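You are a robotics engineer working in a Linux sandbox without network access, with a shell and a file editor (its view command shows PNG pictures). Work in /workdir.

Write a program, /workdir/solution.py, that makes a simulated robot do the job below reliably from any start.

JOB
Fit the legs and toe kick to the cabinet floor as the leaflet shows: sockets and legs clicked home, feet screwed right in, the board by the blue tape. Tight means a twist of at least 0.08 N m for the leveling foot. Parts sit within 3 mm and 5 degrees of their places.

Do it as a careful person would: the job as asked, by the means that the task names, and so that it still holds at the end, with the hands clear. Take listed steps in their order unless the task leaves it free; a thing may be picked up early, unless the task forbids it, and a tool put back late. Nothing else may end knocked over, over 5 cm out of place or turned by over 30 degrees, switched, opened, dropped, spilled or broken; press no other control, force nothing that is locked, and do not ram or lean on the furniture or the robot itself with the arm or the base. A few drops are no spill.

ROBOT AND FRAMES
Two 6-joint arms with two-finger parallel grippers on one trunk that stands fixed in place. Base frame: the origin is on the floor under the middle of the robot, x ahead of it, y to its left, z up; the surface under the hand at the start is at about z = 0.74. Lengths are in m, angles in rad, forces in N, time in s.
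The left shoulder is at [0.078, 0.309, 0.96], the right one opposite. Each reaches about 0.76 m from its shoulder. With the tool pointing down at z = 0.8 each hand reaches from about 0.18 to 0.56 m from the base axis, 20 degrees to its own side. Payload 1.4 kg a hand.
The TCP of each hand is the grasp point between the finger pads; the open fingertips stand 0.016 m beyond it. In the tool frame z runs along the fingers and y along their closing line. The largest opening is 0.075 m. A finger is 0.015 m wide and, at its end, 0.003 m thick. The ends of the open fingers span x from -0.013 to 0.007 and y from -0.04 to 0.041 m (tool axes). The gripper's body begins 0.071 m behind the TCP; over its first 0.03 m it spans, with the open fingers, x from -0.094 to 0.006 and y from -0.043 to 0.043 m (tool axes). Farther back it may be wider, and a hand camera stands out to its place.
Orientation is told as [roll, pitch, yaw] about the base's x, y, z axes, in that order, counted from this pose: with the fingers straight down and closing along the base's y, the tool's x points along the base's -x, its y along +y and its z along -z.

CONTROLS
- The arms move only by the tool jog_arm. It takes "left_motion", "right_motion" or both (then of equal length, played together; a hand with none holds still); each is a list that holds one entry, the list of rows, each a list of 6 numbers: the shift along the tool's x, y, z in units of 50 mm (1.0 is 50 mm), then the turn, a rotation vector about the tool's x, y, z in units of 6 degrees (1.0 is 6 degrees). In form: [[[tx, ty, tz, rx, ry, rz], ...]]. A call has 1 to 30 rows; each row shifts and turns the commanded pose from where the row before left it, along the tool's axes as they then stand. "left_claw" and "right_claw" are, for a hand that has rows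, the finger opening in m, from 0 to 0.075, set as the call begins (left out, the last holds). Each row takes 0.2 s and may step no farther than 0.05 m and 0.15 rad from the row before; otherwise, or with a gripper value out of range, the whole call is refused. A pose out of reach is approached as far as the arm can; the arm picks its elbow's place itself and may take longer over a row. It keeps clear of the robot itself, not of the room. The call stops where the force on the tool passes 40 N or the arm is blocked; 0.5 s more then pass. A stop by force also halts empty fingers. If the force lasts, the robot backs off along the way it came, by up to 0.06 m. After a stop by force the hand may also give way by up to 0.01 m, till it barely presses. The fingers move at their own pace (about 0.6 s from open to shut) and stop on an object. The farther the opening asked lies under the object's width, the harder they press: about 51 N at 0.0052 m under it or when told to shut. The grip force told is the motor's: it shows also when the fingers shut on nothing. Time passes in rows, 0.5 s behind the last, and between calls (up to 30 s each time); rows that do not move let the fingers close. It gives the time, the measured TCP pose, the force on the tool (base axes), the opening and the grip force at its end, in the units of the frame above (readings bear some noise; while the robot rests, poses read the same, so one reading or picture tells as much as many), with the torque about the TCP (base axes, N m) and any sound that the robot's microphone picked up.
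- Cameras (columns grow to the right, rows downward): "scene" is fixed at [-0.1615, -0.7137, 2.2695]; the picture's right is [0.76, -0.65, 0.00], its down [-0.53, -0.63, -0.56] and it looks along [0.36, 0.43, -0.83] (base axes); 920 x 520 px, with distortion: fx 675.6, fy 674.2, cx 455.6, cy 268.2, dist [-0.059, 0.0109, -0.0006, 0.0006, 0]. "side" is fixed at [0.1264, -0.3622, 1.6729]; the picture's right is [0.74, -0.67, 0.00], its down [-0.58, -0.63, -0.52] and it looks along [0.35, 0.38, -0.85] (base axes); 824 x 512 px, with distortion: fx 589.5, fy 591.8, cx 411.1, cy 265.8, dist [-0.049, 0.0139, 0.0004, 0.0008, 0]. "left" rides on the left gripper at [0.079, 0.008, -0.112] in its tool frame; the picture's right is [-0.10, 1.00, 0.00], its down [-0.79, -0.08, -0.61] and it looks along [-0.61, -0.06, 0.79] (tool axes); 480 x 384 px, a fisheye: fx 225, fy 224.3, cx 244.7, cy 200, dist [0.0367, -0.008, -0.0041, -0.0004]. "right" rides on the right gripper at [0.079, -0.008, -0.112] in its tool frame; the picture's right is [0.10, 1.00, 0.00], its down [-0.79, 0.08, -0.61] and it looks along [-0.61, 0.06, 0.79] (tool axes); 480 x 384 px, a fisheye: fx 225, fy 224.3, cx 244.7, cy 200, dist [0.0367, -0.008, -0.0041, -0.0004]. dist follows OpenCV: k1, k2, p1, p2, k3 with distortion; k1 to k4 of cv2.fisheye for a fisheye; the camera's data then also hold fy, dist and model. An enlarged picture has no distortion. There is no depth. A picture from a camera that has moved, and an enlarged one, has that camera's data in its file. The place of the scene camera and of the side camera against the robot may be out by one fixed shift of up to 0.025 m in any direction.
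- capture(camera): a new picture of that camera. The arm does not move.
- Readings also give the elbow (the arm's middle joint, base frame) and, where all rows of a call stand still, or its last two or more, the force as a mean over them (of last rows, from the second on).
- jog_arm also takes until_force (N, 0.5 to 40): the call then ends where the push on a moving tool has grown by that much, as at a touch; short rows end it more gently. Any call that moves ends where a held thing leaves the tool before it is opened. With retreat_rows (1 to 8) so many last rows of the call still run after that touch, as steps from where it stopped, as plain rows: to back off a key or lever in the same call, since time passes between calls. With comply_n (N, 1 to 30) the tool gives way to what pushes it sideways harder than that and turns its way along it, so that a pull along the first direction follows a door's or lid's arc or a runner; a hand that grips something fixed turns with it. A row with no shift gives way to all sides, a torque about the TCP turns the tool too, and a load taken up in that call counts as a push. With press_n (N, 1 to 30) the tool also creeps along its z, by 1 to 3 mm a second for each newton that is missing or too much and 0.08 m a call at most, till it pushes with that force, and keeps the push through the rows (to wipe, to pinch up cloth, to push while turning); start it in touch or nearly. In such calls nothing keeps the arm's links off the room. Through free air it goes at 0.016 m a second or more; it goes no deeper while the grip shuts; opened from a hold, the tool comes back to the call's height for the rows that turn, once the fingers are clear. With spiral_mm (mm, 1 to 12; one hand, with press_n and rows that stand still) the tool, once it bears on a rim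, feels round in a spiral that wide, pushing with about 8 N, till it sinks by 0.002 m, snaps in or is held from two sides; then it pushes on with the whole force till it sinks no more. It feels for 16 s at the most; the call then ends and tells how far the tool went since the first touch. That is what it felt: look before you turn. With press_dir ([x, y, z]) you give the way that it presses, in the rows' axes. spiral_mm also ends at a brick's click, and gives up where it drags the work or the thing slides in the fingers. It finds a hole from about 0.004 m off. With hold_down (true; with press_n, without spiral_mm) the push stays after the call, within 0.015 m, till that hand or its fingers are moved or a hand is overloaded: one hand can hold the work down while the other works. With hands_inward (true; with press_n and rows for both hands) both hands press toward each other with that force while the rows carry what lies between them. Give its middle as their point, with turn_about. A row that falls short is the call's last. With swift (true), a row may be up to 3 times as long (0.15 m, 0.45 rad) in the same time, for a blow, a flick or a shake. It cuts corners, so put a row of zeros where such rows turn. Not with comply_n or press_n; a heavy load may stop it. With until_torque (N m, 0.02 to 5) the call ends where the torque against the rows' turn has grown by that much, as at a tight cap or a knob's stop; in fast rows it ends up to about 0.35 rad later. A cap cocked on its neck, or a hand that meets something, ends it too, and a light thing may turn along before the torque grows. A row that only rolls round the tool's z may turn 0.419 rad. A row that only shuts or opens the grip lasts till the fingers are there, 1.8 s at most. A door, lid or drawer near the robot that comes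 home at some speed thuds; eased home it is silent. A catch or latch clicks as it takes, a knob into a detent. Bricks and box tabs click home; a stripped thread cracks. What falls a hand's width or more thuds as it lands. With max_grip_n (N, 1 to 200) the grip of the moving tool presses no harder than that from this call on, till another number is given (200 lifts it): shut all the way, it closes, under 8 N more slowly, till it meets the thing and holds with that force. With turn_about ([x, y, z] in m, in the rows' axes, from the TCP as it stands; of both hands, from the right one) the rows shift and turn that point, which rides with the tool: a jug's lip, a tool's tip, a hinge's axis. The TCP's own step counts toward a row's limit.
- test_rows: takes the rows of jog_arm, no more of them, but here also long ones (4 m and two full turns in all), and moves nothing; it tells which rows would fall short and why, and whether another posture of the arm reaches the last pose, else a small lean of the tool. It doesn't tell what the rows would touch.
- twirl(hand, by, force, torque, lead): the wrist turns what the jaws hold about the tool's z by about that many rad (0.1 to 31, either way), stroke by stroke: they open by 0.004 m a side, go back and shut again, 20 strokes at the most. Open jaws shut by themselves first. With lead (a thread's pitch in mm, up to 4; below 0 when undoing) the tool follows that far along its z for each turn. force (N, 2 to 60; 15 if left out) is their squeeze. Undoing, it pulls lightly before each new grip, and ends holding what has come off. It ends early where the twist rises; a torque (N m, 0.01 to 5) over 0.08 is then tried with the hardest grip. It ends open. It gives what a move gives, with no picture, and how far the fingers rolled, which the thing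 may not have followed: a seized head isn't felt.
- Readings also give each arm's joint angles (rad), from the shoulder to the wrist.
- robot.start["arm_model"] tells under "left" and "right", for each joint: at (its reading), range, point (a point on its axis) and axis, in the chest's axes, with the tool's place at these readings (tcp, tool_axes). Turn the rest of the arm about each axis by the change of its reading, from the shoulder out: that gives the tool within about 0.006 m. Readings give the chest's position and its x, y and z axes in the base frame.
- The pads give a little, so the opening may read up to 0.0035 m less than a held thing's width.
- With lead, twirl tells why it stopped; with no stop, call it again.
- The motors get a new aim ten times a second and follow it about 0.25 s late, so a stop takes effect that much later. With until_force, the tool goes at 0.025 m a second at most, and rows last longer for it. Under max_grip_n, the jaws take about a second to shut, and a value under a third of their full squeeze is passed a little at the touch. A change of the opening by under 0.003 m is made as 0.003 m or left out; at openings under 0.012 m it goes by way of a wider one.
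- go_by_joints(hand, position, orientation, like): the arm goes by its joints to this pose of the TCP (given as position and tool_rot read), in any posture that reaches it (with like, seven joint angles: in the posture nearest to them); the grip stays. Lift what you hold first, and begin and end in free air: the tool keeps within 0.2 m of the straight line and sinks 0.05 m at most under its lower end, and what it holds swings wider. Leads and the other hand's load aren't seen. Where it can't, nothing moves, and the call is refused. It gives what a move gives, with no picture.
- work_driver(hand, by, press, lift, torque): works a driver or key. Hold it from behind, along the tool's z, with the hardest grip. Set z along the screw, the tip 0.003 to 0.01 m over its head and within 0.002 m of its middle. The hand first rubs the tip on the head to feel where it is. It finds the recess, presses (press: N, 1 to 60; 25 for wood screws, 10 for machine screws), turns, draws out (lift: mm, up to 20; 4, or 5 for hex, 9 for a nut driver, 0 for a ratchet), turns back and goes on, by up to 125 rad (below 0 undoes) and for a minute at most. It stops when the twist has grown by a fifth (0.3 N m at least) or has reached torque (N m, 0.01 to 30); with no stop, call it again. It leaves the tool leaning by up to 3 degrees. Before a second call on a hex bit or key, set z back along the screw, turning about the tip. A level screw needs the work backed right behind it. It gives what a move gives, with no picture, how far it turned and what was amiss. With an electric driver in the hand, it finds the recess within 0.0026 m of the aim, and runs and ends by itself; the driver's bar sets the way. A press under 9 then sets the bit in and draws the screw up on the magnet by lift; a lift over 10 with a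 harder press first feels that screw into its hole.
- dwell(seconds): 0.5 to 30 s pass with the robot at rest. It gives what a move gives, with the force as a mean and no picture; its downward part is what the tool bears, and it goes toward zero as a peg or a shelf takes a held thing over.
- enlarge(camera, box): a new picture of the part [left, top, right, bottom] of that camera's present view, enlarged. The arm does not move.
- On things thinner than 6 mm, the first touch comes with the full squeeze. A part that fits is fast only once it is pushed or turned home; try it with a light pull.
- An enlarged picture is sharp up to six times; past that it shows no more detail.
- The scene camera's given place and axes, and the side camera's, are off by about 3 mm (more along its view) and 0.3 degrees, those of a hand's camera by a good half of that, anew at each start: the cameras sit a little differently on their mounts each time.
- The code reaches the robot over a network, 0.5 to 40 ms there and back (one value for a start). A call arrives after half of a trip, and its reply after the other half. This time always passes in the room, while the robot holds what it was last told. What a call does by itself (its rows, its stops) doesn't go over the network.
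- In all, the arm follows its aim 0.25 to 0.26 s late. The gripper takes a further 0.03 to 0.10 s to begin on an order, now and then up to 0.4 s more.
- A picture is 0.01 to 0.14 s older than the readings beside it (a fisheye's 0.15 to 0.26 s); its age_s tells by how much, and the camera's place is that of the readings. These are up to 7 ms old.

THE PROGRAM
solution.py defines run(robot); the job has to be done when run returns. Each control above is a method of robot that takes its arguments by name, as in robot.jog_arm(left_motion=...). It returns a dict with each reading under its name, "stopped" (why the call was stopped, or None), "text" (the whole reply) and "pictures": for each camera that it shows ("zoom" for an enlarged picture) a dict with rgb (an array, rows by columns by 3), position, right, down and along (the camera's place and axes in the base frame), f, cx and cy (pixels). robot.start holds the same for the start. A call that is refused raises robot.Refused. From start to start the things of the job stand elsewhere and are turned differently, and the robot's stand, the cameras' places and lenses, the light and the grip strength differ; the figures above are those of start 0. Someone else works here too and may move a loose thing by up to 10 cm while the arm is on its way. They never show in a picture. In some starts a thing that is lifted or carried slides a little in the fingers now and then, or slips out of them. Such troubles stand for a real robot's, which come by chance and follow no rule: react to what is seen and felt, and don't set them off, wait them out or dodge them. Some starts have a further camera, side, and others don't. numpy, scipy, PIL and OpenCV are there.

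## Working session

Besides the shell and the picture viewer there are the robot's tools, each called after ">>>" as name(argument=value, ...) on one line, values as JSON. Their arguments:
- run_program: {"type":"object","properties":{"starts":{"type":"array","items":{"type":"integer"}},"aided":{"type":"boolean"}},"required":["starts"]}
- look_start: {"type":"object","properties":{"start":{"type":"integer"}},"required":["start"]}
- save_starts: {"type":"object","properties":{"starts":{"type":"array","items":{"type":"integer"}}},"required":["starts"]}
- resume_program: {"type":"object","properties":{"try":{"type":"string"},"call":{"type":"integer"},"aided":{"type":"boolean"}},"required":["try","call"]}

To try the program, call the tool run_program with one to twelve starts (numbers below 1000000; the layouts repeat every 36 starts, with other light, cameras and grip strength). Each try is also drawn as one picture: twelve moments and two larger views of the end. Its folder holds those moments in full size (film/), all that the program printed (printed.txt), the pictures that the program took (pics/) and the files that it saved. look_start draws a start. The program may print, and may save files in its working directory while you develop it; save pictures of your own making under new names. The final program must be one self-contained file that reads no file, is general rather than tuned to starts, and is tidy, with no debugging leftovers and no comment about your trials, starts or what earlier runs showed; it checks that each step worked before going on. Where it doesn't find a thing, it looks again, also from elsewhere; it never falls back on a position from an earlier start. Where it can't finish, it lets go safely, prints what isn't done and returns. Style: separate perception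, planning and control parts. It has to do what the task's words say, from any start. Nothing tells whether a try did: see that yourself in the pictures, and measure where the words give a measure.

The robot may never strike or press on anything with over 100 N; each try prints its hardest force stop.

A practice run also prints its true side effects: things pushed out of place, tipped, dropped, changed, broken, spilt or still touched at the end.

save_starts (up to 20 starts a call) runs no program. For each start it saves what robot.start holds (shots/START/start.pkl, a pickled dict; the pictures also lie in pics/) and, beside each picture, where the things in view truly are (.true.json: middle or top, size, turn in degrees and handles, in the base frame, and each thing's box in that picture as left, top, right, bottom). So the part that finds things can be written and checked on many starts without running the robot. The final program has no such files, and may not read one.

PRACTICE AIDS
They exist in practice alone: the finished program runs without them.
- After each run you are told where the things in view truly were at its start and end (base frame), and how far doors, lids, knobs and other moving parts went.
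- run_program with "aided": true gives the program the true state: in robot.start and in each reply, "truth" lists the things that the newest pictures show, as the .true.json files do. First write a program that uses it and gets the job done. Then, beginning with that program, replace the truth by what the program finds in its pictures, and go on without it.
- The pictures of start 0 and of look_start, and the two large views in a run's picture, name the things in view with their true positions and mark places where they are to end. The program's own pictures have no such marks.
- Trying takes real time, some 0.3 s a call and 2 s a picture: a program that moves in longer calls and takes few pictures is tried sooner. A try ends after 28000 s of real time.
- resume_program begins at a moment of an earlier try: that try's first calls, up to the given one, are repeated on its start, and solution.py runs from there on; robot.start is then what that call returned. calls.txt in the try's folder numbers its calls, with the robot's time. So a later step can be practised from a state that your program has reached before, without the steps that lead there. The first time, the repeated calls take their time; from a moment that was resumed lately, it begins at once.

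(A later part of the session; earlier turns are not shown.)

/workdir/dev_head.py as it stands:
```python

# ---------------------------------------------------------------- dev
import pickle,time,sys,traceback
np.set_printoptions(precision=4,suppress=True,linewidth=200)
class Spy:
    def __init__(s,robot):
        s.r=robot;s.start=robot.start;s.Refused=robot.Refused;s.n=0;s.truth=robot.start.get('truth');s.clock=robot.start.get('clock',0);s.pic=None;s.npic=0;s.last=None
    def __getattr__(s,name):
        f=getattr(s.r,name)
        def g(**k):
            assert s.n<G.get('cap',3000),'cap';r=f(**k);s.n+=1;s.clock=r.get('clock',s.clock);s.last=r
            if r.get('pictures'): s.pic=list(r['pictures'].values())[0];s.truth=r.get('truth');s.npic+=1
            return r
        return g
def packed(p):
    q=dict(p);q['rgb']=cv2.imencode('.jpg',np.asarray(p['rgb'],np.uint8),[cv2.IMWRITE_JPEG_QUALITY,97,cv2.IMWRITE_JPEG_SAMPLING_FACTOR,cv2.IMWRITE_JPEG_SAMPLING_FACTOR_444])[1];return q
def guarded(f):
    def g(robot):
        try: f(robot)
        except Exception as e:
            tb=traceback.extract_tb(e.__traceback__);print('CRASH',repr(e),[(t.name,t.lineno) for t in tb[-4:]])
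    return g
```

```bash
cd /workdir; ls; wc src/*.py; cat mk.sh dv.sh
```

```text
__pycache__
cal.pkl
cal2.pkl
dev_1.py
dev_2.py
dev_b.py
dev_head.py
dev_lean.py
dev_main.py
dev_r.py
dev_s.py
dev_survey.py
dev_t.py
dev_x.py
dev_y.py
devcam.py
devexp.py
devkin.py
devlib.py
dv.sh
e1.py
e2.py
ed.py
lg.sh
lib_truth.py
log.txt
m0.txt
m1.txt
mk.sh
mock.py
pics
runs
shots
show_truth.py
sol.py
solution.py
src
src_bak1
src_bak2
src_bak3
src_bak4
src_bak5
src_bak6
start0
t1.py
t2.py
t3.py
t4.py
t5.py
t6.py
t7.py
t8.py
t9.py
u1.py
u2.py
u3.py
u4.py
u5.py
u6.py
u7.py
u8.py
u9.py
v
w0.py
w1.py
w2.py
w3.py
w4.py
w5.py
w6.py
x1.py
x10.py
x11.py
x12.py
x13.py
x14.py
x15.py
x16.py
x17.py
x18.py
x19.py
x2.py
x20.py
x21.py
x22.py
x23.py
x24.py
x25.py
x26.py
x27.py
x28.py
x29.py
x3.py
x4.py
x5.py
x6.py
x7.py
x8.py
x9.py
y1.py
y2.py
z1.py
z2.py
z3.py
z4.py
z5.py
   471   3246  23473 src/a_base.py
   414   2881  23780 src/b_see.py
   440   3416  26444 src/c_plan.py
   229   1370  12331 src/d_act.py
   366   2401  21783 src/e_job.py
   415   2462  21368 src/f_fit.py
   157    617   6568 src/g_job.py
  2492  16393 135747 total
#!/bin/bash
cd /workdir; cat src/[a-g]_*.py > sol.py
#!/bin/bash
cd /workdir; ./mk.sh; cat sol.py dev_head.py dev_main.py $1 > solution.py; python -c "import solution"
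```

```bash
cd /workdir; cat src/f_fit.py
```

```text
DIP = 7 * MM  # fine moves end with this much of a descent
FULL_TURN = 2 * np.pi * THREAD_LENGTH / THREAD_PITCH  # takes a foot to the end of its thread
FREE_RUN, SURELY_TIGHT = FULL_TURN - 45 * DEG, FULL_TURN + 90 * DEG
TIGHT = 0.08  # N m
RUNNING_PUSH, TIGHTENING_PUSH = 5.0, 13.0  # these raise the friction of the socket, against which a foot is turned


class Fitter:
    """The hands' skills. Each checks its result and raises Setback if that is amiss."""

    def __init__(self, world, planner, scout):
        self.world, self.planner, self.scout = world, planner, scout

    # ---------------------------------------------------------------- taking and leaving

    def over(self, arm, tool, thing):
        """The tool's pose, raised until the fingertips clear the top of the thing."""
        top = apply(thing.pose, thing.shape.corners)[:, 2].max()
        return self.planner.above(arm, tool, max(HOVER, top + 28 * MM - tool[2, 3]))

    def close_in(self, arm, thing, grasp, opening, measure):
        """Bring the open fingers round a thing, measuring it anew on the way. They stay over whatever their tips touch."""
        planned, raised = thing.middle, 0.0
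        self.scout.go(arm, arm.linkage.read_joints(self.over(arm, thing.pose @ grasp, thing)), opening)
        for count in range(7):
            measure(count > 0)
            goal = shift(0, 0, raised) @ thing.pose @ grasp
            if np.linalg.norm(thing.middle - planned) > 25 * MM or arm.linkage.slack(arm.linkage.read_joints(goal)) < -0.05:
                raise Setback(f"the {thing.shape.name} is not where the hand can take it")
            if np.linalg.norm(place_of(goal) - place_of(arm.pose)) < (1.5 + 0.3 * count) * MM:
                break
            stopped = arm.steer(goal, 6 * MM, DIP, until_force=10)
            short = arm.pose[2, 3] - goal[2, 3]
            if stopped or short > 2.5 * MM and arm.read_pose[2, 3] - arm.aim[2, 3] > 4.5 * MM:
                raised += max(short, 0) + 1 * MM
                if raised > 7.5 * MM:
                    raise Setback(f"something is in the fingers' way to the {thing.shape.name}")
        arm.tare()

    def seize(self, move):
        """Close the fingers on a loose thing; returns the opening with which they came."""
        arm, thing = move.arm, move.thing
        opening = self.planner.roomy_costs(arm, (thing.pose @ move.grasp)[None], move.width, HOVER, [thing])[1][0]
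        self.close_in(arm, thing, move.grasp, opening, lambda again: self.scout.sight(arm, thing, again))
        arm.grip()
        self.world.loose.remove(thing)
        arm.load = Load(thing, inverse(arm.pose) @ thing.pose, move.width)
        arm.load.seat[1, 3] -= apply(arm.load.seat, thing.shape.middle)[1]
        return opening

    def take(self, move):
        arm, thing, opening = move.arm, move.thing, self.seize(move)
        if not arm.holds(move.width) or arm.steer(self.planner.above(arm, arm.pose, HOVER), 8 * MM, until_force=14):
            self.world.lose(thing)
            self.let_go(arm, opening)
            raise Setback(f"the {thing.shape.name} did not come up with the hand")
        self.check_hold(arm)
        if not self.scout.sight_load(arm, 0.0):
            raise Setback(f"the {thing.shape.name} in the hand can't be made out")
        aside = np.clip(apply(arm.load.seat, thing.shape.middle)[1], -2 * MM, 2 * MM)
        arm.linkage.errors[12] -= aside / 2
        arm.load.seat[1, 3] -= aside / 2

    @staticmethod
    def check_hold(arm):
        if not arm.holds(arm.load.width):
            raise Setback(f"the {arm.load.thing.shape.name} slipped out of the hand")

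    def let_go(self, arm, opening):
        """Open the fingers and lift them clear of what they held."""
        thing = arm.load.thing
        arm.relax()
        thing.pose, arm.load = arm.pose @ arm.load.seat, None
        arm.play([], claw=opening, rest=4)
        arm.steer(self.over(arm, arm.pose, thing), step=8 * MM)

    def carry(self, arm, goal, rise, pressed=False):
        """Bring the load over its goal; returns the goal as spun for the arm, and the opening to let go with."""
        goal, opening = self.planner.spin_for(arm, goal, rise, pressed)
        self.scout.go(arm, arm.linkage.read_joints(shift(0, 0, rise) @ goal @ inverse(arm.load.seat)))
        self.check_hold(arm)
        return goal, opening

    def set_down(self, arm, goal):
        """Stand or lay the load on the panel."""
        thing = arm.load.thing
        goal, opening = self.carry(arm, goal, 22 * MM)
        seen_level = inverse(self.world.panel.pose)
        goal = self.scout.sight_panel(arm, arm.view()).pose @ seen_level @ goal
        if thing.shape is not BOARD:
            self.scout.sight_load(arm, 0.2)
        goal = spun_like(goal, thing.pose) if thing.shape.round else goal
        for height in (9 * MM, 5 * MM):
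            arm.steer(shift(0, 0, height) @ goal @ inverse(arm.load.seat), 6 * MM, DIP)
        arm.tare()
        arm.steer(shift(0, 0, -2.5 * MM) @ goal @ inverse(arm.load.seat), step=1.5 * MM, until_force=3.5)
        self.let_go(arm, opening)
        self.world.loose.append(thing)
        if thing.shape is not BOARD:
            self.scout.sight(arm, thing)

    def back_off(self, arm):
        """Lift a hand out from among the parts."""
        arm.relax()
        if self.planner.clearance(arm, arm.joints[None], arm.width, load=arm.load)[0] < 15 * MM:
            if not arm.load and 5 * MM < arm.width < 60 * MM:
                arm.play([], claw=arm.width + 12 * MM, rest=4)
            arm.steer(self.planner.above(arm, arm.pose, 45 * MM), step=6 * MM, until_force=20)

    def put_aside(self, arm):
        """Set the load down wherever the hand can."""
        self.set_down(arm, self.planner.resting_place(arm))

    def lower_and_let_go(self, arm):
        """As a last resort, lower the load straight down until it rests on something, and leave it there."""
        arm.tare()
        bottom = apply(arm.pose @ arm.load.seat, arm.load.thing.shape.corners)[:, 2].min()
        arm.steer(shift(0, 0, TABLE_Z - bottom) @ arm.pose, step=2 * MM, until_force=4)
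        self.let_go(arm, opening_for(arm.load.width))

    def drag(self, thing, arm, tool, draw, push, measure):
        """Hook a thing with the shut fingertips and draw it along under a push."""
        hook = inverse(thing.pose) @ tool
        self.scout.go(arm, arm.linkage.read_joints(self.planner.above(arm, tool, 25 * MM)), 0.0)
        for height in (14 * MM, 9 * MM):
            measure()
            arm.steer(self.planner.above(arm, thing.pose @ hook, height), step=6 * MM, until_force=8)
        arm.tare()
        arm.steer(thing.pose @ hook, step=1.5 * MM, until_force=3)
        shares = np.linspace(0, 1, 12)[:, None]
        arm.bear(shift(*(shares * draw).T) @ arm.pose, np.minimum(4 * shares, 1) * push, FINGERTIP, [arm.lag] * len(shares), until_force=22)
        arm.relax()
        arm.steer(self.planner.above(arm, shift(*-6 * MM * unit(draw)) @ arm.pose, 40 * MM), step=6 * MM)

    def rake(self, thing, arm, tool, draw):
        """Draw a part nearer that is too far to grasp."""
        self.drag(thing, arm, shift(0, 0, -4 * MM) @ tool, draw, 1.5 * unit(draw) - 2 * UP, lambda: self.scout.sight(arm, thing))
        thing.pose = shift(*draw) @ thing.pose
        self.world.lose(thing)

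    def pull_panel(self, arm, tool, draw):
        """Draw the panel a little nearer by its far edge."""
        panel = self.world.panel
        self.drag(panel, arm, tool, draw + 7 * MM * unit(draw), 6 * unit(draw) - 2.5 * UP, lambda: self.scout.sight_panel(arm, arm.view()))
        self.world.move_panel(shift(*draw) @ panel.pose)
        self.scout.check_panel()

    # ---------------------------------------------------------------- putting parts in

    def line_up(self, arm, gauge):
        """Steer the load to just over the mouth of its place, as the gauge shows it; returns its home."""
        load, shape = arm.load, arm.load.thing.shape
        for count in range(10):
            self.check_hold(arm)
            home = gauge()
            home = spun_like(home, load.thing.pose) if shape.round else home
            misses = apply(inverse(home) @ load.thing.pose, TIPS.get(shape, np.zeros((1, 3))))
            misses[:, :2] -= TIPS.get(shape, np.zeros((1, 3)))[:, :2]
            gap, aside = misses[:, 2].min() - DEPTH[shape], np.linalg.norm(misses[:, :2], axis=1).max()
            askew = np.linalg.norm(rotation_vector(load.thing.pose @ inverse(home)))
            near = (0.45 + 0.2 * count + 0.8 * (shape is BOARD)) * MM
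            if count and gap < 8 * MM and aside < near and askew < (1.2 + 0.2 * count) * DEG:
                break
            if askew > 5 * DEG and np.isinf(self.planner.pose_costs(arm, (home @ inverse(load.seat))[None], load.width, 0, reserve=0)[0]):
                raise Setback(f"the {shape.name} has shifted in the hand")
            wanted = home @ shift(0, 0, DEPTH[shape] + (4.5 if count else 6.5) * MM)
            if askew < 0.7 * DEG and shape is not BOARD:
                wanted[:3, :3] = load.thing.pose[:3, :3]
            arm.steer(wanted @ inverse(load.seat), 4 * MM, DIP, until_force=9)
        return home

    def slide_in(self, arm, gauge, rest=0.0):
        """Slide the load into the mouth of its place and on toward its rest height.

        Returns the plunge and its depth at which the load is to rest, or None twice if the load does not enter.
        """
        load, shape = arm.load, arm.load.thing.shape
        for _ in range(2):
            home = self.line_up(arm, gauge)
            height = apply(inverse(home) @ load.thing.pose, TIPS.get(shape, np.zeros((1, 3))))[:, 2].mean()
            plunge, mouth = Plunge(arm, place_of(load.seat) * (shape is not BOARD), -home[:3, 2]), height - DEPTH[shape]
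            plunge.go(mouth + 8 * MM)
            if plunge.depth < mouth + 5 * MM:
                plunge.wiggle(5, 2.5 * MM)
                plunge.go(mouth + 9 * MM)
            self.check_hold(arm)
            if plunge.depth > mouth + 5 * MM:
                plunge.go(height - rest + 1 * MM, until_force=7)
                return plunge, height - rest
            plunge.go(mouth - 9 * MM)
        return None, None

    @staticmethod
    def press_home(plunge, force, done):
        """Press until done; in between, let the hand give way to whatever wedges the load."""
        for attempt in range(3):
            if not done():
                if attempt:
                    plunge.arm.relax()
                    plunge.start = shift(*-plunge.depth * plunge.down) @ plunge.arm.pose
                    plunge.wiggle(min(force, 12), 1.5 * MM)
                plunge.press(force + 3 * attempt, done)

    def present(self, arm, hole):
        """Bring the load over its place and see how it now sits in the hand; returns the opening to let go with.

        A leg is measured on the way, over the bare panel, for its end is lost against a dark socket.
        """
        shape = arm.load.thing.shape
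        home, rise = self.world.home(shape, hole), DEPTH[shape] + 18 * MM
        if shape is LEG:
            inward = 70 * MM * unit((place_of(self.world.panel.pose) - place_of(home)) * [1, 1, 0])
            goal = self.planner.spin_for(arm, home, rise, True)[0]
            joints = arm.linkage.read_joints(shift(*inward + rise * UP) @ goal @ inverse(arm.load.seat))
            if arm.linkage.slack(joints) > SLACK / 2:
                self.scout.go(arm, joints)
                self.check_hold(arm)
                self.scout.sight_load(arm, 0.18)
        opening = self.carry(arm, home, rise, shape in CLICKING)[1]
        if shape is not LEG:
            self.scout.sight_load(arm, 0.22)
        return opening

    def insert(self, arm, hole, lean):
        """Slide the load into its place and press it home; what takes it may lean by so many degrees."""
        shape, clicks = arm.load.thing.shape, arm.clicks
        rest = THREAD_LENGTH if shape is FOOT else 0.0
        for _ in range(2):
            opening = self.present(arm, hole)
            plunge, bottom = self.slide_in(arm, lambda: self.scout.gauge(arm, hole, lean), rest)
            if plunge:
                break
        else:
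            raise Setback(f"the {shape.name} would not go into its place")
        if shape in CLICKING:
            self.press_home(plunge, 32, lambda: arm.clicks > clicks)
        else:
            plunge.press(5)
            self.press_home(plunge, 7, lambda: plunge.depth > bottom - 2 * MM)
        unheard = shape in CLICKING and arm.clicks <= clicks
        self.leave(arm, hole, opening, rest, -np.inf if unheard else 3.5 * MM, arm.clicks > clicks)

    def press_again(self, move, hole):
        """Grip a part that stands in its place without having clicked, and press it home."""
        arm, opening = move.arm, self.seize(move)
        self.check_hold(arm)
        clicks = arm.clicks
        self.press_home(Plunge(arm, place_of(arm.load.seat)), 32, lambda: arm.clicks > clicks)
        self.leave(arm, hole, opening, 0.0, (3.5 if arm.clicks > clicks else 1.5) * MM, arm.clicks > clicks)

    def leave(self, arm, hole, opening, rest, tolerance, clicked):
        """Let go of a part in its place, and see that it stands within the tolerance of its rest height."""
        thing, shape, home = arm.load.thing, arm.load.thing.shape, clicked
        self.let_go(arm, opening)
        thing.pose = self.world.home(shape, hole) @ shift(0, 0, rest)
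        self.world.fitted[shape, hole] = thing
        try:
            height = self.scout.height_of_fitted(arm, shape, hole, rise=2.5 if clicked else 5)
            home = clicked if height is None else height < rest + tolerance
        finally:
            if not home:
                self.world.unfit(shape, hole)
        if not home:
            raise Setback(f"the {shape.name} did not go right home")

    # ---------------------------------------------------------------- the board

    def take_board(self, move, pinch, force):
        """Pinch the board with that force, keep it upright while it rises out of its stand, and only then grip it hard.

        From above the board shows poorly, so the hand finds its way by the panel.
        """
        arm, board = move.arm, move.thing
        local = inverse(self.world.panel.pose) @ board.pose

        def measure(again):
            self.scout.match_panel(arm, arm.view())
            board.pose = self.world.panel.pose @ local

        self.close_in(arm, board, pinch, BOARD_OPENING, measure)
        start = arm.pose
        arm.grip(force)
        self.world.loose.remove(board)
        arm.load = Load(board, inverse(move.grasp), move.width)
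        for rise in np.arange(0, 37, 6) * MM:
            arm.steer(self.planner.above(arm, start, rise), step=3 * MM, rest=1)
        arm.grip()
        self.check_hold(arm)

    def insert_board(self, arm):
        """Slide the board down into both channels and centre it; it arrives with its foot swung away from the legs."""
        board, lean = arm.load.thing, self.planner.board_lean(arm)
        self.carry(arm, self.world.home(BOARD, None) @ lean @ shift(0, 9 * MM, 0) @ turn("x", 7 * DEG), DEPTH[BOARD] + 25 * MM)
        watcher = self.scout.post_watcher(arm, self.scout.on_panel(0, 0.11, 0.04), 0.5, 55 * DEG)
        plunge, bottom = self.slide_in(arm, lambda: self.scout.gauge_held_board(arm, watcher) @ lean)
        if not plunge:
            raise Setback("the board would not go into the clips")
        plunge.press(8)
        self.press_home(plunge, 14, lambda: plunge.depth > bottom - 1.5 * MM)
        for _ in range(4):
            arm.relax()
            home = self.scout.gauge_held_board(arm, watcher)
            along = apply(inverse(home), board.middle)[0]
            if abs(along) < 1.2 * MM:
                break
            arm.steer(shift(*-along * home[:3, 0]) @ arm.pose, step=1 * MM, until_force=6)
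        self.let_go(arm, 30 * MM)
        self.world.fitted[BOARD, None] = board
        seen = self.scout.gauge_board(board, [arm, watcher], 2.0)
        misses = apply(inverse(self.world.home(BOARD, None)) @ board.pose, TIPS[BOARD]) - TIPS[BOARD]
        if seen and np.abs(misses).max() > 2.6 * MM:
            self.world.unfit(BOARD, None)
            raise Setback("the board is not quite in its place")

    # ---------------------------------------------------------------- screwing

    def foot_height(self, arm, hole):
        height = self.scout.height_of_fitted(arm, FOOT, hole)
        if height is None:
            raise Setback("the foot to be screwed in can't be made out")
        return height

    def stroke(self, crank, hole, steps, push):
        def counted():
            for step in steps:
                self.world.turned[hole] += step
                yield step

        crank.stroke(counted(), push)

    def watch_crank(self, crank, hole):
        """Check that the open hand is still round the foot's home, and that the foot sinks as it should."""
        height = self.foot_height(crank.arm, hole)
        if np.linalg.norm(crank.miss(self.world.home(FOOT, hole))[:2]) > 4 * MM:
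            raise Setback("the hand has strayed from the foot")
        if abs(height - crank.height) > 3.2 * MM:
            self.world.turned[hole] = np.clip(FULL_TURN * (1 - (height - 1 * MM) / THREAD_LENGTH), 0, FREE_RUN)
            self.world.tight.discard(hole)
            raise Setback("the foot does not follow its thread")

    def screw(self, hole):
        """Screw a foot in until it is tight."""
        foot, turned = self.world.fitted[FOOT, hole], self.world.turned
        height = THREAD_LENGTH * max(1 - turned[hole] / FULL_TURN, 0)
        foot.pose = self.world.home(FOOT, hole) @ shift(0, 0, THREAD_LENGTH / 2)
        arm, grasp, sweep = self.planner.stroke(foot)
        foot.pose = self.world.home(FOOT, hole) @ shift(0, 0, height)
        self.close_in(arm, foot, grasp, opening_for(FOOT_WIDTH), lambda again: self.foot_height(arm, hole))
        crank = Crank(arm, self.world.home(FOOT, hole), grasp, sweep, height)
        crank.rehearse(lambda: self.scout.sight_panel(arm, arm.view()) and self.world.home(FOOT, hole))
        while turned[hole] < FREE_RUN - 1 * DEG:
            self.stroke(crank, hole, [min(sweep, FREE_RUN - turned[hole])], RUNNING_PUSH)
            self.watch_crank(crank, hole)
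        (self.tighten_with_clip if hole in CLIP_HOLES else self.tighten)(crank, hole)
        self.watch_crank(crank, hole)
        self.world.screwed.add(hole)
        arm.steer(self.over(arm, arm.pose, foot), 8 * MM)

    def tighten(self, crank, hole):
        """Turn a foot on past the end of its thread, where its leg turns along, and press harder until the twist is enough."""
        push = TIGHTENING_PUSH
        while hole not in self.world.tight:
            if push > 2 * TIGHTENING_PUSH:
                raise Setback("the foot does not come tight")
            self.stroke(crank, hole, np.array([0.8, 0.1, 0.1]) * crank.sweep, push)
            if self.world.turned[hole] > SURELY_TIGHT:
                push += 4
                if crank.added_twist > TIGHT:
                    self.world.tight.add(hole)

    def tighten_with_clip(self, crank, hole):
        """Turn a foot on in small steps until it is tight, while the other hand's camera watches the clip on its leg.

        A clip that is taken past its home is taken on round, for turning back would loosen the foot.
        """
        channel, span, world = apply(self.world.home(CLIP, hole), CLIP_CHANNEL.middle), 24 * DEG, self.world
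        seen = []  # the clip's turn, and the foot's

        def next_step():
            """How far to turn on; None if the clip is hidden where it matters."""
            yaw = self.scout.clip_turn(watcher, hole)
            if yaw is None:
                far = hole in world.tight and seen and seen[-1][0] % (2 * np.pi) + seen[-1][1] - world.turned[hole] > 2 * span
                return span if far else None
            seen.append((yaw, world.turned[hole]))
            yaws = np.array(seen)[:, 0]
            followed = wrap(np.median(yaws[:5]) - yaws[-2:])
            if followed.min() > 2.5 * DEG or crank.added_twist > TIGHT * (1.2 if followed[-1] > 1 * DEG else 1.8):
                world.tight.add(hole)
            if hole not in world.tight:
                return (0.2 if followed[-1] > 2.5 * DEG else 1.5 if followed[-1] > 1 * DEG else 3.2) * DEG
            left = yaw % (2 * np.pi)
            return 0.0 if abs(yaw) < 4.5 * DEG else max(left - 14 * DEG, 0.7 * left)

        def steps():
            room = span
            while room > 1 * DEG and (step := next_step()):
                yield min(room, step)
                room -= step

        for first in np.array([0, 0.5, 1, 0.25, 0.75]) * (crank.sweep - span):
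            crank.swing(first + span)
            swept = crank.arm.body()
            crank.swing(first)
            watcher = self.scout.post_watcher(crank.arm, channel, 0.38, 50 * DEG, swept)
            for _ in range(25):
                step = next_step()
                if step == 0:
                    return
                if step is None:
                    break
                self.stroke(crank, hole, steps(), TIGHTENING_PUSH)
        raise Setback("the clip does not come round to its place")
```

```bash
cd /workdir; cat dev_lean.py; cat dev_x.py; cat dev_r.py
```

```text
def rest_truth(job,w,tag):
    w.view();T=G['spy'].truth;T=T['things'] if isinstance(T,dict) else T
    f=[t for t in T if t['name']=='cabinet floor'][0];P=shift(*f['centre'][:2],PANEL_Z)@turn('z',f['yaw']*DEG)
    def near(n): return sorted([(apply(inverse(P),np.array(t['centre']))/MM,t) for t in T if t['name']==n and abs(apply(inverse(P),np.array(t['centre']))[0])<.17 and abs(apply(inverse(P),np.array(t['centre']))[1]-.1)<.05],key=lambda x:x[0][0])
    S=near('leg socket');C=near('toe kick clip');B=near('toe kick board');o=np.mean([p for p,_ in S],0)*[1,1,0]-[0,78,0] if len(S)==2 else np.zeros(3)
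    print(tag,'B',*['%.1f %.1f %.0f t%d'%(*(p-o),t['tilt']) for p,t in B],'C',[(int(round(p[1]-s[1])),round(p[2]),t['tilt'],round(wrap((t['yaw']-f['yaw'])*DEG)/DEG)) for (p,t),(s,_) in zip(C,S)])
def lean_tests(job,tests):
    F,S,W=job.fitter,job.scout,job.world
    move,pinch=job.planner.board_move(S.find_board(),W.home(BOARD,None));F.take_board(move,pinch,18);arm=job.holder
    board,lean=arm.load.thing,job.planner.board_lean(arm)
    F.carry(arm,W.home(BOARD,None)@lean@shift(0,9*MM,0)@turn('x',7*DEG),DEPTH[BOARD]+25*MM)
    w=S.post_watcher(arm,S.on_panel(0,0.11,0.04),0.5,55*DEG);rest_truth(job,w,'before')
    plunge,bottom=F.slide_in(arm,lambda:S.gauge_held_board(arm,w)@lean)
    plunge.press(5);arm.relax();home=S.gauge_held_board(arm,w);rest_truth(job,w,'seated');checkpoint(job,'seated')
    seat=arm.load.seat
    for tilt,pull,push,lift in tests:
        S.sight_panel(arm,arm.view());home=W.home(BOARD,None)
        if lift:
            arm.steer(home@shift(0,0,lift*MM)@inverse(seat),step=2*MM);arm.tare()
        goal=home@shift(0,pull*MM,0)@turn('x',tilt*DEG)@inverse(seat)
        for _ in range(2): arm.steer(goal,step=1*MM)
        if push: arm.bear([arm.pose],[-push*UP],apply(seat,np.zeros(3)),[arm.lag])
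        rest_truth(job,w,'held %s'%str((tilt,pull,push,lift)))
        arm.play([],claw=16*MM,rest=6);arm.relax();arm.play([],claw=50*MM,rest=6);rest_truth(job,w,'   open')
        arm.play([],rest=29);arm.play([],rest=29);rest_truth(job,w,'   later')
        arm.steer(home@inverse(seat),step=2*MM);arm.grip(18);arm.grip()

def pull_tests(job,tests):
    F,S,W=job.fitter,job.scout,job.world;arm=job.holder;w=[a for a in job.arms if a is not arm][0];seat=arm.load.seat
    for tilt,pull,push,mode in tests:
        S.sight_panel(arm,arm.view());home=W.home(BOARD,None);out=home[:3,1]
        arm.steer(home@shift(0,0,3*MM)@turn('x',tilt*DEG)@inverse(seat),step=2*MM);arm.tare()
        goal=home@shift(0,1.5*MM,0)@turn('x',tilt*DEG)@inverse(seat);pt=apply(seat,np.zeros(3))
        arm.steer(goal,step=1*MM)
        arm.bear([goal]*3,[pull*out*k/3-push*UP*k/3 for k in(1,2,3)],pt,[arm.lag]*3)
        rest_truth(job,w,'held %s F%s'%(str((tilt,pull,push,mode)),(arm.force@home[:3,:3]).round(0)))
        if mode:
            arm.relax();rest_truth(job,w,'   relaxed')
        arm.play([],claw=22*MM,rest=6);arm.relax();arm.play([],claw=50*MM,rest=6);rest_truth(job,w,'   open')
        arm.steer(home@inverse(seat),step=2*MM);arm.grip(18);arm.grip()
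def soft_tests(job,tests):
    F,S,W=job.fitter,job.scout,job.world;arm=job.holder;w=[a for a in job.arms if a is not arm][0];seat=arm.load.seat
    for tilt,pull,push,mode in tests:
        S.sight_panel(arm,arm.view());home=W.home(BOARD,None);out=home[:3,1]
        for _ in range(2): arm.steer(home@shift(0,0,3*MM)@turn('x',tilt*DEG)@inverse(seat),step=2*MM)
        arm.tare();pt=apply(seat,np.zeros(3))
        g=lambda y,z:home@shift(0,y*MM,z*MM)@turn('x',tilt*DEG)@inverse(seat)
        arm.bear([g(0,3),g(1,3),g(1.6,3),g(1.6,2),g(1.6,1),g(1.6,0),g(1.6,0),g(1.6,0)],[0*out,pull*out/2,pull*out,pull*out,pull*out,pull*out,pull*out-push*UP/2,pull*out-push*UP],pt,[arm.lag]*8)
        rest_truth(job,w,'pulled %s F%s'%(str((tilt,pull,push,mode)),(arm.force@home[:3,:3]).round(0)))
        here=shift(*place_of(arm.pose@seat)-place_of(g(0,0)@seat))@g(0,0)
        arm.bear([here]*2,[pull*out/2-push*UP,-push*UP],pt,[arm.lag]*2)
        rest_truth(job,w,'   pushed F%s'%(arm.force@home[:3,:3]).round(0))
        if 'r' in mode:
            arm.relax();rest_truth(job,w,'   relaxed')
        if 's' in mode:
            arm.play([],claw=0.0,rest=4,max_grip_n=3)
            for o in(14.5,17.6): arm.play([],claw=o*MM,rest=4)
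        arm.play([],claw=24*MM,rest=4);rest_truth(job,w,'   OPEN');arm.relax()
        arm.steer(home@inverse(seat),step=2*MM);arm.grip(18);arm.grip()
def lay_tests(job,tests):
    F,S,W=job.fitter,job.scout,job.world;arm=job.holder;w=[a for a in job.arms if a is not arm][0];seat=arm.load.seat
    for tilt,pull,push,gap,way in tests:
        S.sight_panel(arm,arm.view());home=W.home(BOARD,None);out=home[:3,1]
        for _ in range(2): arm.steer(home@shift(0,0,3*MM)@turn('x',tilt*DEG)@inverse(seat),step=2*MM)
        arm.tare();pt=apply(seat,np.zeros(3))
        g=lambda y,z:home@shift(0,y*MM,z*MM)@turn('x',tilt*DEG)@inverse(seat)
        arm.bear([g(0,3),g(1,3),g(1.6,3),g(1.6,2),g(1.6,1),g(1.6,0),g(1.6,0),g(1.6,0)],[0*out,pull*out/2,pull*out,pull*out,pull*out,pull*out,pull*out-push*UP/2,pull*out-push*UP],pt,[arm.lag]*8)
        here=shift(*place_of(arm.pose@seat)-place_of(g(0,0)@seat))@g(0,0)
        arm.bear([here]*2,[pull*out/2-push*UP,-push*UP],pt,[arm.lag]*2)
        arm.relax();rest_truth(job,w,'%s F%s'%(str((tilt,pull,push,gap,way)),(arm.force@home[:3,:3]).round(0)));p0=arm.pose
        arm.play([],claw=(12+gap)*MM,rest=4);rest_truth(job,w,'  ajar %.1f %s'%(arm.width/MM,mm((place_of(arm.pose)-place_of(p0))@home[:3,:3])))
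        for _ in range(3):
            left=way*MM-(place_of(arm.pose)-place_of(p0))@out
            if left>.4*MM: arm.steer(shift(*left*out)@arm.pose,step=.2*MM)
        rest_truth(job,w,'  laid %s'%mm((place_of(arm.pose)-place_of(p0))@home[:3,:3]))
        arm.play([],claw=45*MM,rest=29);arm.call('dwell',seconds=20);rest_truth(job,w,'  OPEN')
        arm.steer(home@inverse(seat),step=2*MM);arm.grip(18);arm.grip()
class Fine:
    def __init__(s,arm):
        s.arm=arm;L=arm.linkage;q=L.backward(arm.aim);D=np.array([.5,.6,-.8,1.6,1.6,1.6])*DEG;lags=[]
        for k in(1,-1):
            arm.glide(L.forward(q+k*D),step=3*MM,rest=3);lags.append(L.backward(arm.aim)-arm.joints)
            print('moved',dg(arm.joints-q))
        s.neutral=(lags[0]+lags[1])/2;s.band=np.abs(lags[0]-lags[1])/2;print('neutral',(s.neutral/DEG).round(2),'band',(s.band/DEG).round(2))
        arm.glide(L.forward(q),step=3*MM)
    def to(s,pose,push=np.zeros(3),point=np.zeros(3),step=1*MM,band=1):
        arm,L=s.arm,s.arm.linkage;q=L.read_joints(pose);T=L.torques(q,push,point)
        sense=np.clip((q+L.LINK_GIVE*T-arm.joints)/(0.03*DEG),-1,1)*band;arm.bend=L.LINK_GIVE*T
        arm.glide(L.forward(q+s.neutral+s.band*sense+(L.MOTOR_GIVE+L.LINK_GIVE)*T),step=step*3)
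    def rest(s,push,point):
        arm,L=s.arm,s.arm.linkage;T=L.torques(arm.joints,push,point);arm.bend=np.zeros(6)
        arm.glide(L.forward(arm.joints+s.neutral+L.MOTOR_GIVE*T),step=3*MM)
def fine_start(job):
    F,S,W=job.fitter,job.scout,job.world;arm=job.holder;w=[a for a in job.arms if a is not arm][0]
    arm.steer(shift(0,0,40*MM)@arm.pose,step=4*MM);f=Fine(arm)
    plunge,bottom=F.slide_in(arm,lambda:S.gauge_held_board(arm,w));return f
def fine_tests(job,f,tests):
    F,S,W=job.fitter,job.scout,job.world;arm=job.holder;w=[a for a in job.arms if a is not arm][0]
    for tilt,back,push,last in tests:
        arm.steer(shift(0,0,3*MM)@arm.pose,step=2*MM);home=S.gauge_held_board(arm,w);seat=arm.load.seat;out=home[:3,1];pt=place_of(seat)
        def at(): t=twist_between(np.eye(4),inverse(home)@arm.linkage.true_pose(arm.joints)@seat);return ' '.join('%.1f'%x for x in np.r_[t[:3]/MM,t[3:]/DEG])
        g=lambda y,z,t:home@shift(0,y*MM,z*MM)@turn('x',-t*DEG)@inverse(seat)
        f.to(g(0,2.5,0));f.to(g(1.6,2.5,0),2.5*out,pt);f.rest(np.zeros(3),pt);rest_truth(job,w,'%s pulled %s'%(str((tilt,back,push,last)),at()))
        here=inverse(home)@arm.pose@seat;y=here[1,3]/MM-back;yaw=turn('z',yaw_of(here))
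        g=lambda y,z,t:home@shift(0,y*MM,z*MM)@yaw@turn('x',-t*DEG)@inverse(seat)
        for z in(2,1): f.to(g(y,z,tilt))
        a=at()
        f.to(g(y,-.5,tilt),-push*UP,pt);b=at();f.rest(-last*UP,pt);rest_truth(job,w,'  %s | %s | %s'%(a,b,at()))
        arm.play([],claw=45*MM,rest=12);rest_truth(job,w,'  OPEN '+at())
        arm.steer(home@inverse(seat),step=2*MM);arm.grip(18);arm.grip()
RESUME=[('033_start11',321,413.6)]
FLEX=False
def STEP(job): fine_tests(job,fine_start(job),[(1.5,1,5,3),(1.5,1,5,3),(1.5,.5,5,3),(1.5,.5,5,3),(2.2,1,5,3),(2.2,1,5,3),(1,.7,5,3),(1,.7,5,3)])
@guarded
def run(robot):
    job=setup(robot)
    key=round(robot.start['clock'],1)
    folder,n=min(RESUME,key=lambda r:abs(r[2]-key))[:2]
    restore(job,'/workdir/runs/'+folder,n);G['spy'].n+=n;G['pic0']=len(robot.start.get('pictures') or {})
    for a in job.arms: a.note(robot.start)
    try:
        G['verbose']=1;G['flex']=FLEX
        job.TRIES=3
        STEP(job)
    finally: finish(job)
```

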